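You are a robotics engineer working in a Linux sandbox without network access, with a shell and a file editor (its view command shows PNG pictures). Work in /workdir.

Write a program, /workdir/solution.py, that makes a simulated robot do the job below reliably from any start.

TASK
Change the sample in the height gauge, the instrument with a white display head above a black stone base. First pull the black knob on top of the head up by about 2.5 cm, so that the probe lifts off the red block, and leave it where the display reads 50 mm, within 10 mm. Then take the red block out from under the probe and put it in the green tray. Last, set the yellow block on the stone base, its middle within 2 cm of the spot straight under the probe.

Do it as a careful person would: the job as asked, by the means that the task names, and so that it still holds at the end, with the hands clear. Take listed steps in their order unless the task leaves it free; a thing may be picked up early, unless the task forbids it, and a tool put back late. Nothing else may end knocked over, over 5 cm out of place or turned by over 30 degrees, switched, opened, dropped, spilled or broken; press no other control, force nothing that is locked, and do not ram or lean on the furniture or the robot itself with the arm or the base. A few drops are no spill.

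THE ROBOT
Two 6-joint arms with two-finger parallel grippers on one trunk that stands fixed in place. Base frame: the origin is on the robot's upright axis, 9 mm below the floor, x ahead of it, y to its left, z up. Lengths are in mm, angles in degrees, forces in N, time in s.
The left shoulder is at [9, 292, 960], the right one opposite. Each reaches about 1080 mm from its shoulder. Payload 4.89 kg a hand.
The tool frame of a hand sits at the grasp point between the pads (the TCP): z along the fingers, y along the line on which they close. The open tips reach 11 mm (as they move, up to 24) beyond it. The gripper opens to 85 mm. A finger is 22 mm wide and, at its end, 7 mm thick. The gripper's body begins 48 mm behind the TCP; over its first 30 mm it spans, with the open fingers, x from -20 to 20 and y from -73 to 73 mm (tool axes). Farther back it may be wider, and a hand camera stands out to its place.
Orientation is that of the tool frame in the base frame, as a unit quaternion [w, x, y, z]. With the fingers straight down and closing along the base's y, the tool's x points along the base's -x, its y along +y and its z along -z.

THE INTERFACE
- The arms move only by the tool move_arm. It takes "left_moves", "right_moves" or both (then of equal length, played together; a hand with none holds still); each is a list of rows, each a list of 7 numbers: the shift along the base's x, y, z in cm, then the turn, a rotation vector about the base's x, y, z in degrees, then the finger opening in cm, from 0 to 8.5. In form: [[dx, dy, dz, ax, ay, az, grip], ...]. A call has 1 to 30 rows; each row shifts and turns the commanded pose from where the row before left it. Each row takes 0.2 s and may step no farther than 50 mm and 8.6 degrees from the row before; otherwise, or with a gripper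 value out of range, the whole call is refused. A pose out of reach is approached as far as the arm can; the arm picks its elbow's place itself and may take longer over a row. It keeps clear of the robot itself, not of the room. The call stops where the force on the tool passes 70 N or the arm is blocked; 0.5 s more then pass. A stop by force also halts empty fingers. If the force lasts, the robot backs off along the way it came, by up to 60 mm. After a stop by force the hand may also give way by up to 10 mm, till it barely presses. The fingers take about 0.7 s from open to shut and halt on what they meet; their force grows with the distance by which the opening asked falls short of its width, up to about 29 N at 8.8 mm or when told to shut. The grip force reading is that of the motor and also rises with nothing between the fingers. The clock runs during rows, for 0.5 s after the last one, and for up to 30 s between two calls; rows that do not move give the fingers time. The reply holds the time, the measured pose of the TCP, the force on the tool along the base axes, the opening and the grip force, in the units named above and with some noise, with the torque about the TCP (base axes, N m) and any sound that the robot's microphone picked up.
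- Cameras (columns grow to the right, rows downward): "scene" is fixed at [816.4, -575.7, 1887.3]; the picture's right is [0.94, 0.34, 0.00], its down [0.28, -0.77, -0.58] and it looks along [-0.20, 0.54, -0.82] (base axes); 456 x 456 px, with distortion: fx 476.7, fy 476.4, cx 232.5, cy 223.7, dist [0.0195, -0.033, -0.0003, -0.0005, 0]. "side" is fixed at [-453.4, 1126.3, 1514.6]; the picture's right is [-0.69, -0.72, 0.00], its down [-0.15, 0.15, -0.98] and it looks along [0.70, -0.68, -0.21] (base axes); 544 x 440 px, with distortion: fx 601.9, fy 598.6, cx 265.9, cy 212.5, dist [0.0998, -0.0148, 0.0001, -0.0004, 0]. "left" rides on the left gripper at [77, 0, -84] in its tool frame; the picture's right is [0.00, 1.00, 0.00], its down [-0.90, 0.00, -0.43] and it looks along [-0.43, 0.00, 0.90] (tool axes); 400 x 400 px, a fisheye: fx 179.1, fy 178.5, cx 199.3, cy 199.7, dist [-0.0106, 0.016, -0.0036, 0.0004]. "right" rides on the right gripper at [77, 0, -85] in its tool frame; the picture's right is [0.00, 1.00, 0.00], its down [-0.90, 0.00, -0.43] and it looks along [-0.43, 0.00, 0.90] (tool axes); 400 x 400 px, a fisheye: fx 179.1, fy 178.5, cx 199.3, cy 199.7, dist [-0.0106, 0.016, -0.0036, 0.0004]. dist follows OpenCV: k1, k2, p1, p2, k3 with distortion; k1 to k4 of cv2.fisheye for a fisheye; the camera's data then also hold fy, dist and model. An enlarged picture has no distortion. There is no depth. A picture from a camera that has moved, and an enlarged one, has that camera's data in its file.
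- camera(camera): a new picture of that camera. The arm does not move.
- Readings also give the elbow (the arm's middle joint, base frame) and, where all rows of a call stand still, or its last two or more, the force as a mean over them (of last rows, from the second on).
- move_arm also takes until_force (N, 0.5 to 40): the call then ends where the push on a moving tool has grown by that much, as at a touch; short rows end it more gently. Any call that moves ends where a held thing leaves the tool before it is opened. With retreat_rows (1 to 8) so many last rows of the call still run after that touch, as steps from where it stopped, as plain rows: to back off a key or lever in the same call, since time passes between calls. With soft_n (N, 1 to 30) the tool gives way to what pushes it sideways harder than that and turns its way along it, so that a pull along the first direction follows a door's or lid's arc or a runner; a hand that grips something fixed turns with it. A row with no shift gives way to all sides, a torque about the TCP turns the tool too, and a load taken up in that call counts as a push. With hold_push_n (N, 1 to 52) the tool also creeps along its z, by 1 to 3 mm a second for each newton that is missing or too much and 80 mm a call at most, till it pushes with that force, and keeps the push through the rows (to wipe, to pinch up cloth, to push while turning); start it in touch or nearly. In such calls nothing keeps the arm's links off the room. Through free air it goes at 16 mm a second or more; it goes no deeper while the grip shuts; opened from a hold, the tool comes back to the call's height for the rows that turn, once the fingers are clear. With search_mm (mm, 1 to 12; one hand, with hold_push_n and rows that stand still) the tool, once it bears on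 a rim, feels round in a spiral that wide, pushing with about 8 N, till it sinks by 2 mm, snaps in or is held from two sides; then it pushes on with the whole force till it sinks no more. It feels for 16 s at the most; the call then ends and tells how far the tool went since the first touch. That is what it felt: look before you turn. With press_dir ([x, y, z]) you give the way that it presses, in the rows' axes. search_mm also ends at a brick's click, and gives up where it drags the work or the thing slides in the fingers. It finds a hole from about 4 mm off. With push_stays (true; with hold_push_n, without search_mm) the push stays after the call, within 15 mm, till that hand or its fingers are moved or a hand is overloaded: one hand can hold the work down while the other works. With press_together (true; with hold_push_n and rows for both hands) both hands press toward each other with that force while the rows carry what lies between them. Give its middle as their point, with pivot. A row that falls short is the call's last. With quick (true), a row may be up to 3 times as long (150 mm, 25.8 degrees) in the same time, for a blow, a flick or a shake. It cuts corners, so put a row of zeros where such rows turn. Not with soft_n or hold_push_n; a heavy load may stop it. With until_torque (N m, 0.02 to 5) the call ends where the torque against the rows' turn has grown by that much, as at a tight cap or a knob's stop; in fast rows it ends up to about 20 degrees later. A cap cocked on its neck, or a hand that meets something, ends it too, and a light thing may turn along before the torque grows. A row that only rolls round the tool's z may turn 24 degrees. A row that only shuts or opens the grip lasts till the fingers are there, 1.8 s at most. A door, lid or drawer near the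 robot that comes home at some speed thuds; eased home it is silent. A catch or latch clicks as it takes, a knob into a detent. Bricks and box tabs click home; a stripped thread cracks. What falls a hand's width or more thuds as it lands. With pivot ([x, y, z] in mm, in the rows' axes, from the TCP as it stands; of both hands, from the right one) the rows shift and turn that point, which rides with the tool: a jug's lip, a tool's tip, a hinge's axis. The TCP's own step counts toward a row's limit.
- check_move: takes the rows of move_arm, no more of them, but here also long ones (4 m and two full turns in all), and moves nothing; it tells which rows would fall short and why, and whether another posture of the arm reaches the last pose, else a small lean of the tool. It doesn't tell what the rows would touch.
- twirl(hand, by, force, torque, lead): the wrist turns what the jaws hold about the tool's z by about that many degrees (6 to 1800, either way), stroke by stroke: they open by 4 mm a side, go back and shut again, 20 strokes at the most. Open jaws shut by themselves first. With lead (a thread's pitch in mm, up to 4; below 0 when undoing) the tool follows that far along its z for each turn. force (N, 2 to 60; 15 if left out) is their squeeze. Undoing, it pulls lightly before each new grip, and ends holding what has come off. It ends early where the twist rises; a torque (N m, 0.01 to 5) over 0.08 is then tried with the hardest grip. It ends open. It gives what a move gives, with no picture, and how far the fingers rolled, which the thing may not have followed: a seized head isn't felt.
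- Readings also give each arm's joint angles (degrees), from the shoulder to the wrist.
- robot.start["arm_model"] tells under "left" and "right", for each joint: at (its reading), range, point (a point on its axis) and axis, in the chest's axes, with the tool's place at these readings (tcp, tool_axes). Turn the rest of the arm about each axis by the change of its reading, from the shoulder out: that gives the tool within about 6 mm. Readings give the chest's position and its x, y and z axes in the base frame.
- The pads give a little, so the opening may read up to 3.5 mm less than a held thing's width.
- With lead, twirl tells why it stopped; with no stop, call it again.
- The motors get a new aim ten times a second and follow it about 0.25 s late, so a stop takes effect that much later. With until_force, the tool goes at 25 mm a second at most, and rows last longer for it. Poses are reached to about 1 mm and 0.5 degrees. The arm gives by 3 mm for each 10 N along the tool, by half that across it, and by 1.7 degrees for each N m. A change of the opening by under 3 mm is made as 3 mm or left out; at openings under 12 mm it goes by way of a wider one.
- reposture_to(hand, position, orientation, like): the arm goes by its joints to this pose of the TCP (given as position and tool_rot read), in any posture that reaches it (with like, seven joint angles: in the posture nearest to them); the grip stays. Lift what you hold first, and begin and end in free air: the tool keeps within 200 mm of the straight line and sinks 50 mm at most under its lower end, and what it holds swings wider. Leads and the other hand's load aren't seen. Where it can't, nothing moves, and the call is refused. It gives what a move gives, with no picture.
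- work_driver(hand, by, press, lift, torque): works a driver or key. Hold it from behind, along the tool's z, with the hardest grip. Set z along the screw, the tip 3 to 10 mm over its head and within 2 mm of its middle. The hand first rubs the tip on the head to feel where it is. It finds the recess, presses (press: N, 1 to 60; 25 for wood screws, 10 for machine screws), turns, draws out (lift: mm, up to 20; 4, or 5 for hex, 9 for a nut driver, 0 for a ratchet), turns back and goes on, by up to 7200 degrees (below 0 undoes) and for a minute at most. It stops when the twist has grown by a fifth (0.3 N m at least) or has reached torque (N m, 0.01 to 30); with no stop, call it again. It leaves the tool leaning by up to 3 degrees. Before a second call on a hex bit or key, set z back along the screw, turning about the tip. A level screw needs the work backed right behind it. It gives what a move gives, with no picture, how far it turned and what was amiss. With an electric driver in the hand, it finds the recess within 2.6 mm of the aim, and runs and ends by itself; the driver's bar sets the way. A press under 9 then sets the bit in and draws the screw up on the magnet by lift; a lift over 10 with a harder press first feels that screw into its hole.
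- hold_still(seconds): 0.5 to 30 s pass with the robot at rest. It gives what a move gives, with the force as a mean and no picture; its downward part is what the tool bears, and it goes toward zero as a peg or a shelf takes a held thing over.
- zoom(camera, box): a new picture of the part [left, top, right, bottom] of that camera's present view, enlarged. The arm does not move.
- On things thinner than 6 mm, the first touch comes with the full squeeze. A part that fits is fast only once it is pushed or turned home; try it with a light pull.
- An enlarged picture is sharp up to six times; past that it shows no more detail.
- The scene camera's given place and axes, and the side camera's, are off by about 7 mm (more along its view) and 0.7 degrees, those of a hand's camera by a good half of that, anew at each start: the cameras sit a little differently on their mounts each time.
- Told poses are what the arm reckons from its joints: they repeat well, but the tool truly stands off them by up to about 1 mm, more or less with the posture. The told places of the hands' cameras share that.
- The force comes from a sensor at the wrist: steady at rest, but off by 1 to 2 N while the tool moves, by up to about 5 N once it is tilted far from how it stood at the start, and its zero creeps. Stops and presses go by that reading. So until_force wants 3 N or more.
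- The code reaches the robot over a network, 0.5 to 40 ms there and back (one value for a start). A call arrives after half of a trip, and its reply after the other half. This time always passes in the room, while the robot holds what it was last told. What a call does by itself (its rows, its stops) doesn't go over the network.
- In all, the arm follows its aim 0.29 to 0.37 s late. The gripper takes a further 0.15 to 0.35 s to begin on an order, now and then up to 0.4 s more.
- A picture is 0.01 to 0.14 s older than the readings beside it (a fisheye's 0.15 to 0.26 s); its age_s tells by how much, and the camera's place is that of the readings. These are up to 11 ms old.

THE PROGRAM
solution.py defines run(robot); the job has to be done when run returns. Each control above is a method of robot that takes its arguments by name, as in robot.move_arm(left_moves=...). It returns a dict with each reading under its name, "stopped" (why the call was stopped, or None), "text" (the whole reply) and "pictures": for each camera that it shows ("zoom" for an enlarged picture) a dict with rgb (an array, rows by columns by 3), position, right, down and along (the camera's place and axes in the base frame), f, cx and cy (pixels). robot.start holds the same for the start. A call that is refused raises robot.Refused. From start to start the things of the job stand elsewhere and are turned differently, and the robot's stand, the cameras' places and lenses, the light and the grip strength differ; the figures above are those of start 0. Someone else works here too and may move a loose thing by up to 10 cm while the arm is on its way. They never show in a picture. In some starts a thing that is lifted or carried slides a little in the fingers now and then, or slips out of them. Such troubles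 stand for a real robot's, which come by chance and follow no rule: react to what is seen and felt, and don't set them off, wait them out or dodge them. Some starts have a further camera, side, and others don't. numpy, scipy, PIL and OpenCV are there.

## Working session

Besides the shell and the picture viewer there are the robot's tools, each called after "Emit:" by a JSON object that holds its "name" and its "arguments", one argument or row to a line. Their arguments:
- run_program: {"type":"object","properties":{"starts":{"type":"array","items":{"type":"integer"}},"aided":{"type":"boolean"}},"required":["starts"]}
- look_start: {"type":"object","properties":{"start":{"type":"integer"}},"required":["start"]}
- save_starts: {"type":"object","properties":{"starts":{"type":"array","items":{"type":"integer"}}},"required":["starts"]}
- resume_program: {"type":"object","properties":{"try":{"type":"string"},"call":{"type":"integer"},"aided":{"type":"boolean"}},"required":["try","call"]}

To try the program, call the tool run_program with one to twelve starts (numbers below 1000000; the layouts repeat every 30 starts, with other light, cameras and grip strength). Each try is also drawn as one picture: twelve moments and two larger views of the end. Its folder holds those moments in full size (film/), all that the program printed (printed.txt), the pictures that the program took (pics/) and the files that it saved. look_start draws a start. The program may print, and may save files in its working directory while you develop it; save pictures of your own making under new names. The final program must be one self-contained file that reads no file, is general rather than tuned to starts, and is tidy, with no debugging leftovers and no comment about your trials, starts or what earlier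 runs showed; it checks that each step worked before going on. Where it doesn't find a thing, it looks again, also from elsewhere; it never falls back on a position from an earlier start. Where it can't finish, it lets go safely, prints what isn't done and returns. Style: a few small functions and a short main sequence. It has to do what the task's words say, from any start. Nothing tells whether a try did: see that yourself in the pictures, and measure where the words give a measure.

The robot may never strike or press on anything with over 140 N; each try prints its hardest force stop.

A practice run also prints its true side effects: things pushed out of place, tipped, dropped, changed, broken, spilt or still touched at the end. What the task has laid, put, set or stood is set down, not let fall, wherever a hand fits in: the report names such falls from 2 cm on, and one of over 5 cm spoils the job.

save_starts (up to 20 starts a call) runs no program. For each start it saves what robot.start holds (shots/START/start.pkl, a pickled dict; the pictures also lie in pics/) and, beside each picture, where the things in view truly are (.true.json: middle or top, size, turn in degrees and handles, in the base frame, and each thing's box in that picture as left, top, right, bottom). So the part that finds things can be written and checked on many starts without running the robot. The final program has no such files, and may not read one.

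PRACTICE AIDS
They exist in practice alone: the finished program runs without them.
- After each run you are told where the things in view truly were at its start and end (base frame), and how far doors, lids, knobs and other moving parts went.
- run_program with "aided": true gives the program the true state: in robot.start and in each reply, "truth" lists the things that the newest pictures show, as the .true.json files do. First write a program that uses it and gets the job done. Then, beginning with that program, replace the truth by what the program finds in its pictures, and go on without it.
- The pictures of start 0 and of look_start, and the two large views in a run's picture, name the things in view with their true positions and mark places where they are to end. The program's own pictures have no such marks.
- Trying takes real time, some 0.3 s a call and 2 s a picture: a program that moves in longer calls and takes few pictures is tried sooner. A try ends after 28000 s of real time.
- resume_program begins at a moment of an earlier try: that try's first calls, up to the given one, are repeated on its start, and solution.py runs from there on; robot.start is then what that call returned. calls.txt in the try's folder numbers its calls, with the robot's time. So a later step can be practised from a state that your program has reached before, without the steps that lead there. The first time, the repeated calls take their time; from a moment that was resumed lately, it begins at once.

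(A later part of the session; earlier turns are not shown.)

View /workdir/runs/041_start1043/film.png

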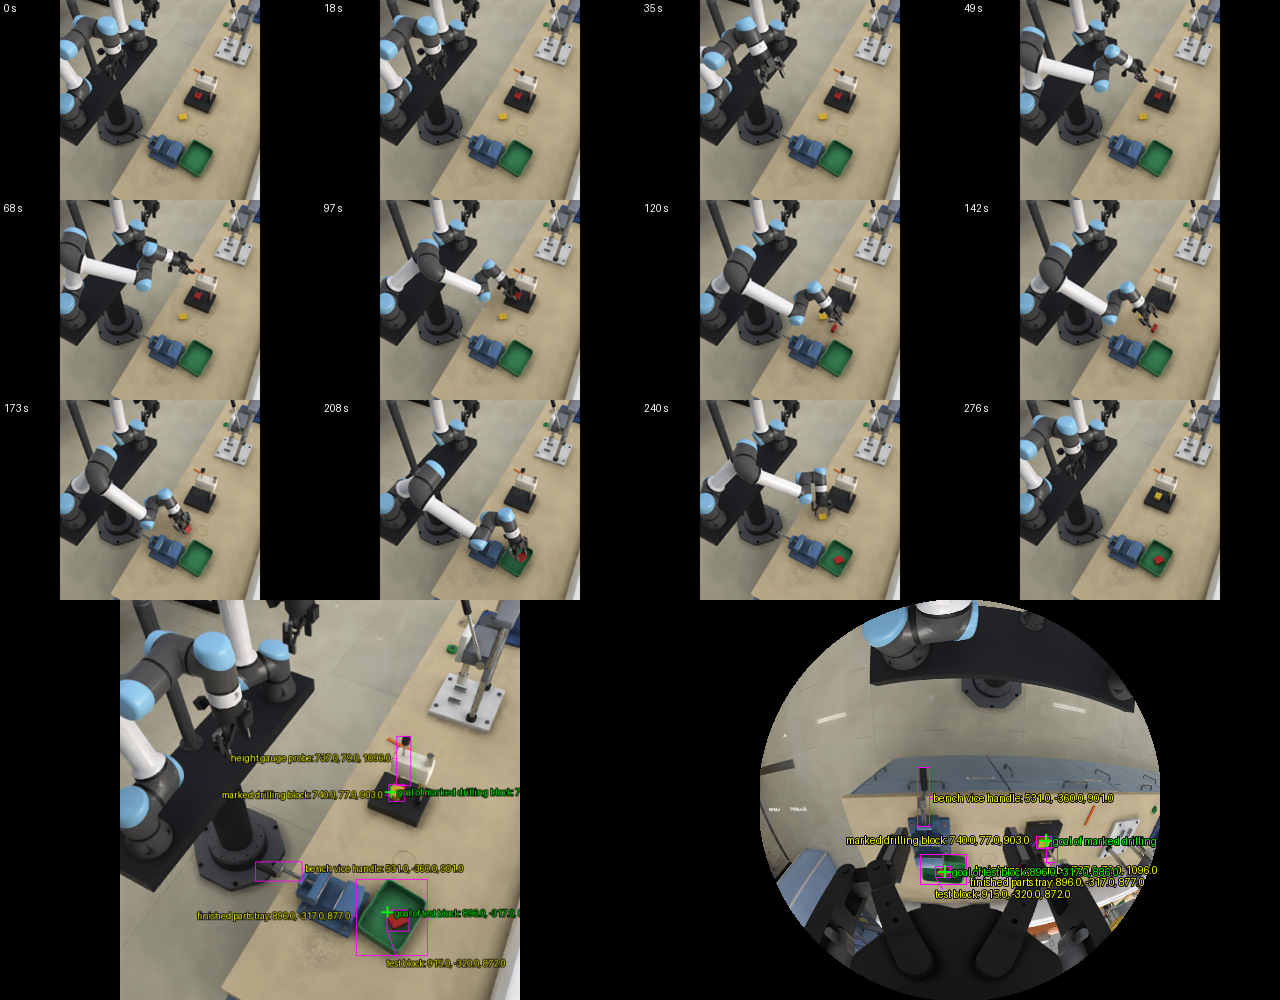

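View /workdir/runs/041_start1047/film.png

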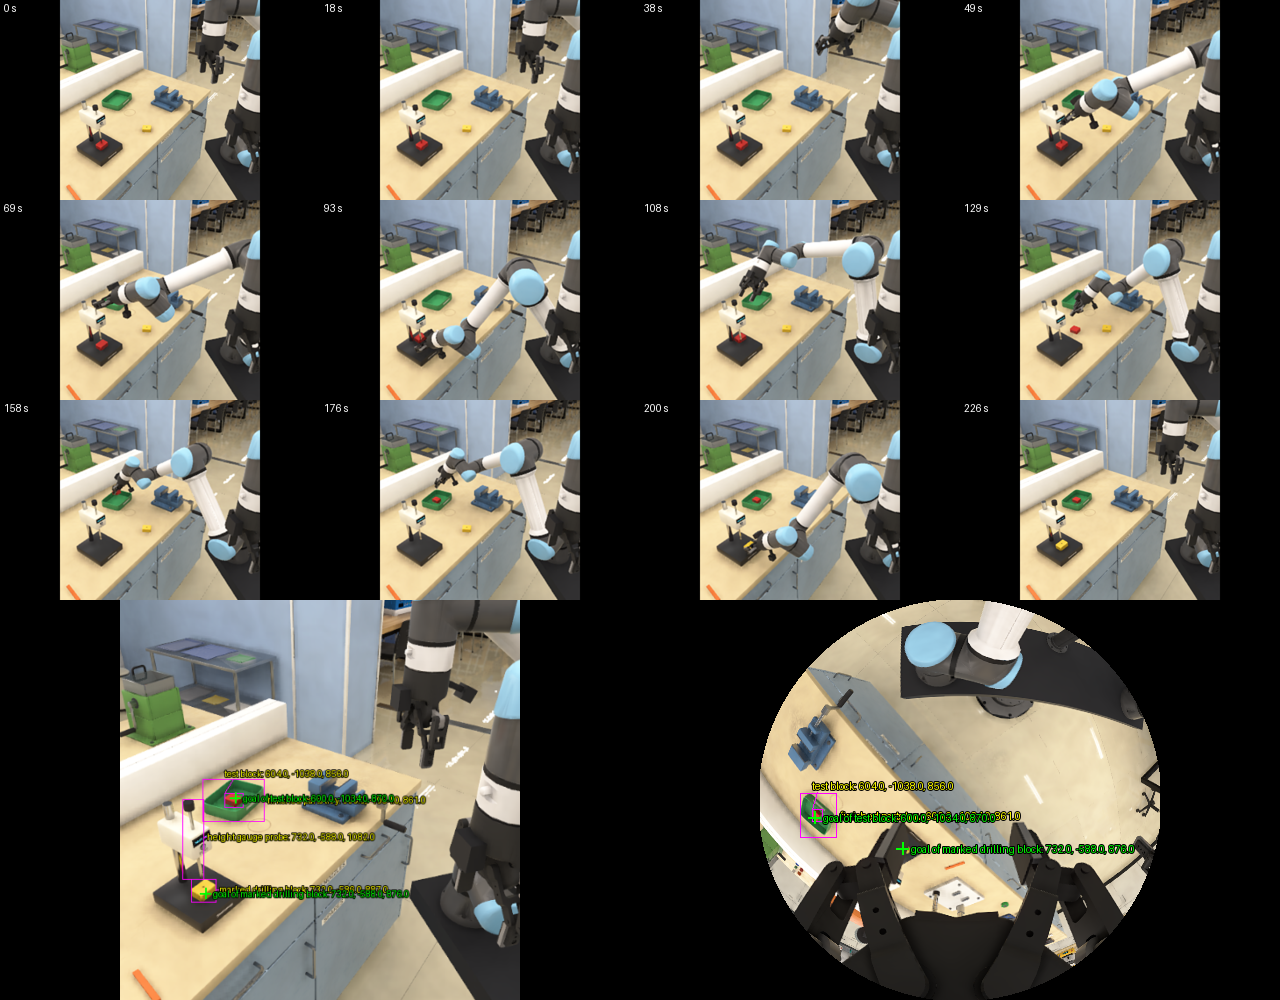

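```bash
cd /workdir && for d in runs/039_* runs/040_* runs/041_*; do echo "$d: $(tr '\n' '|' < $d/printed.txt)"; done; cmp main.py solution.py && echo same
```

```text
runs/039_start1020: The sample is changed.|
runs/039_start1021: The sample is changed.|
runs/039_start1022: Trying again: the block slipped out of the fingers|The sample is changed.|
runs/039_start1023: The sample is changed.|
runs/039_start1024: Trying again: the yellow block doesn't lie as it seemed to|The sample is changed.|
runs/039_start1025: The sample is changed.|
runs/039_start1026: The sample is changed.|
runs/039_start1027: Trying again: the block slipped out of the fingers|The sample is changed.|
runs/039_start1028: Trying again: the block slipped out of the fingers|The sample is changed.|
runs/039_start1029: Trying again: the red block doesn't lie as it seemed to|The sample is changed.|
runs/040_start1030: The sample is changed.|
runs/040_start1031: Trying again: the yellow block doesn't lie as it seemed to|The sample is changed.|
runs/040_start1032: Trying again: the red block doesn't lie as it seemed to|The sample is changed.|
runs/040_start1033: Trying again: the red block doesn't lie as it seemed to|The sample is changed.|
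runs/040_start1034: The sample is changed.|
runs/040_start1035: The sample is changed.|
runs/040_start1036: Trying again: the red block doesn't lie as it seemed to|The sample is changed.|
runs/040_start1037: The sample is changed.|
runs/040_start1038: The sample is changed.|
runs/040_start1039: The sample is changed.|
runs/041_start1040: Trying again: the yellow block doesn't lie as it seemed to|The sample is changed.|
runs/041_start1041: The sample is changed.|
runs/041_start1042: Trying again: the red block wasn't between the fingers|The sample is changed.|
runs/041_start1043: Trying again: the block slipped out of the fingers|Trying again: the red block wasn't between the fingers|The sample is changed.|
runs/041_start1044: The sample is changed.|
runs/041_start1045: The sample is changed.|
runs/041_start1046: The sample is changed.|
runs/041_start1047: Trying again: the red block wasn't between the fingers|Trying again: the block slipped out of the fingers|The sample is changed.|
runs/041_start1048: The sample is changed.|
runs/041_start1049: The sample is changed.|
same
```

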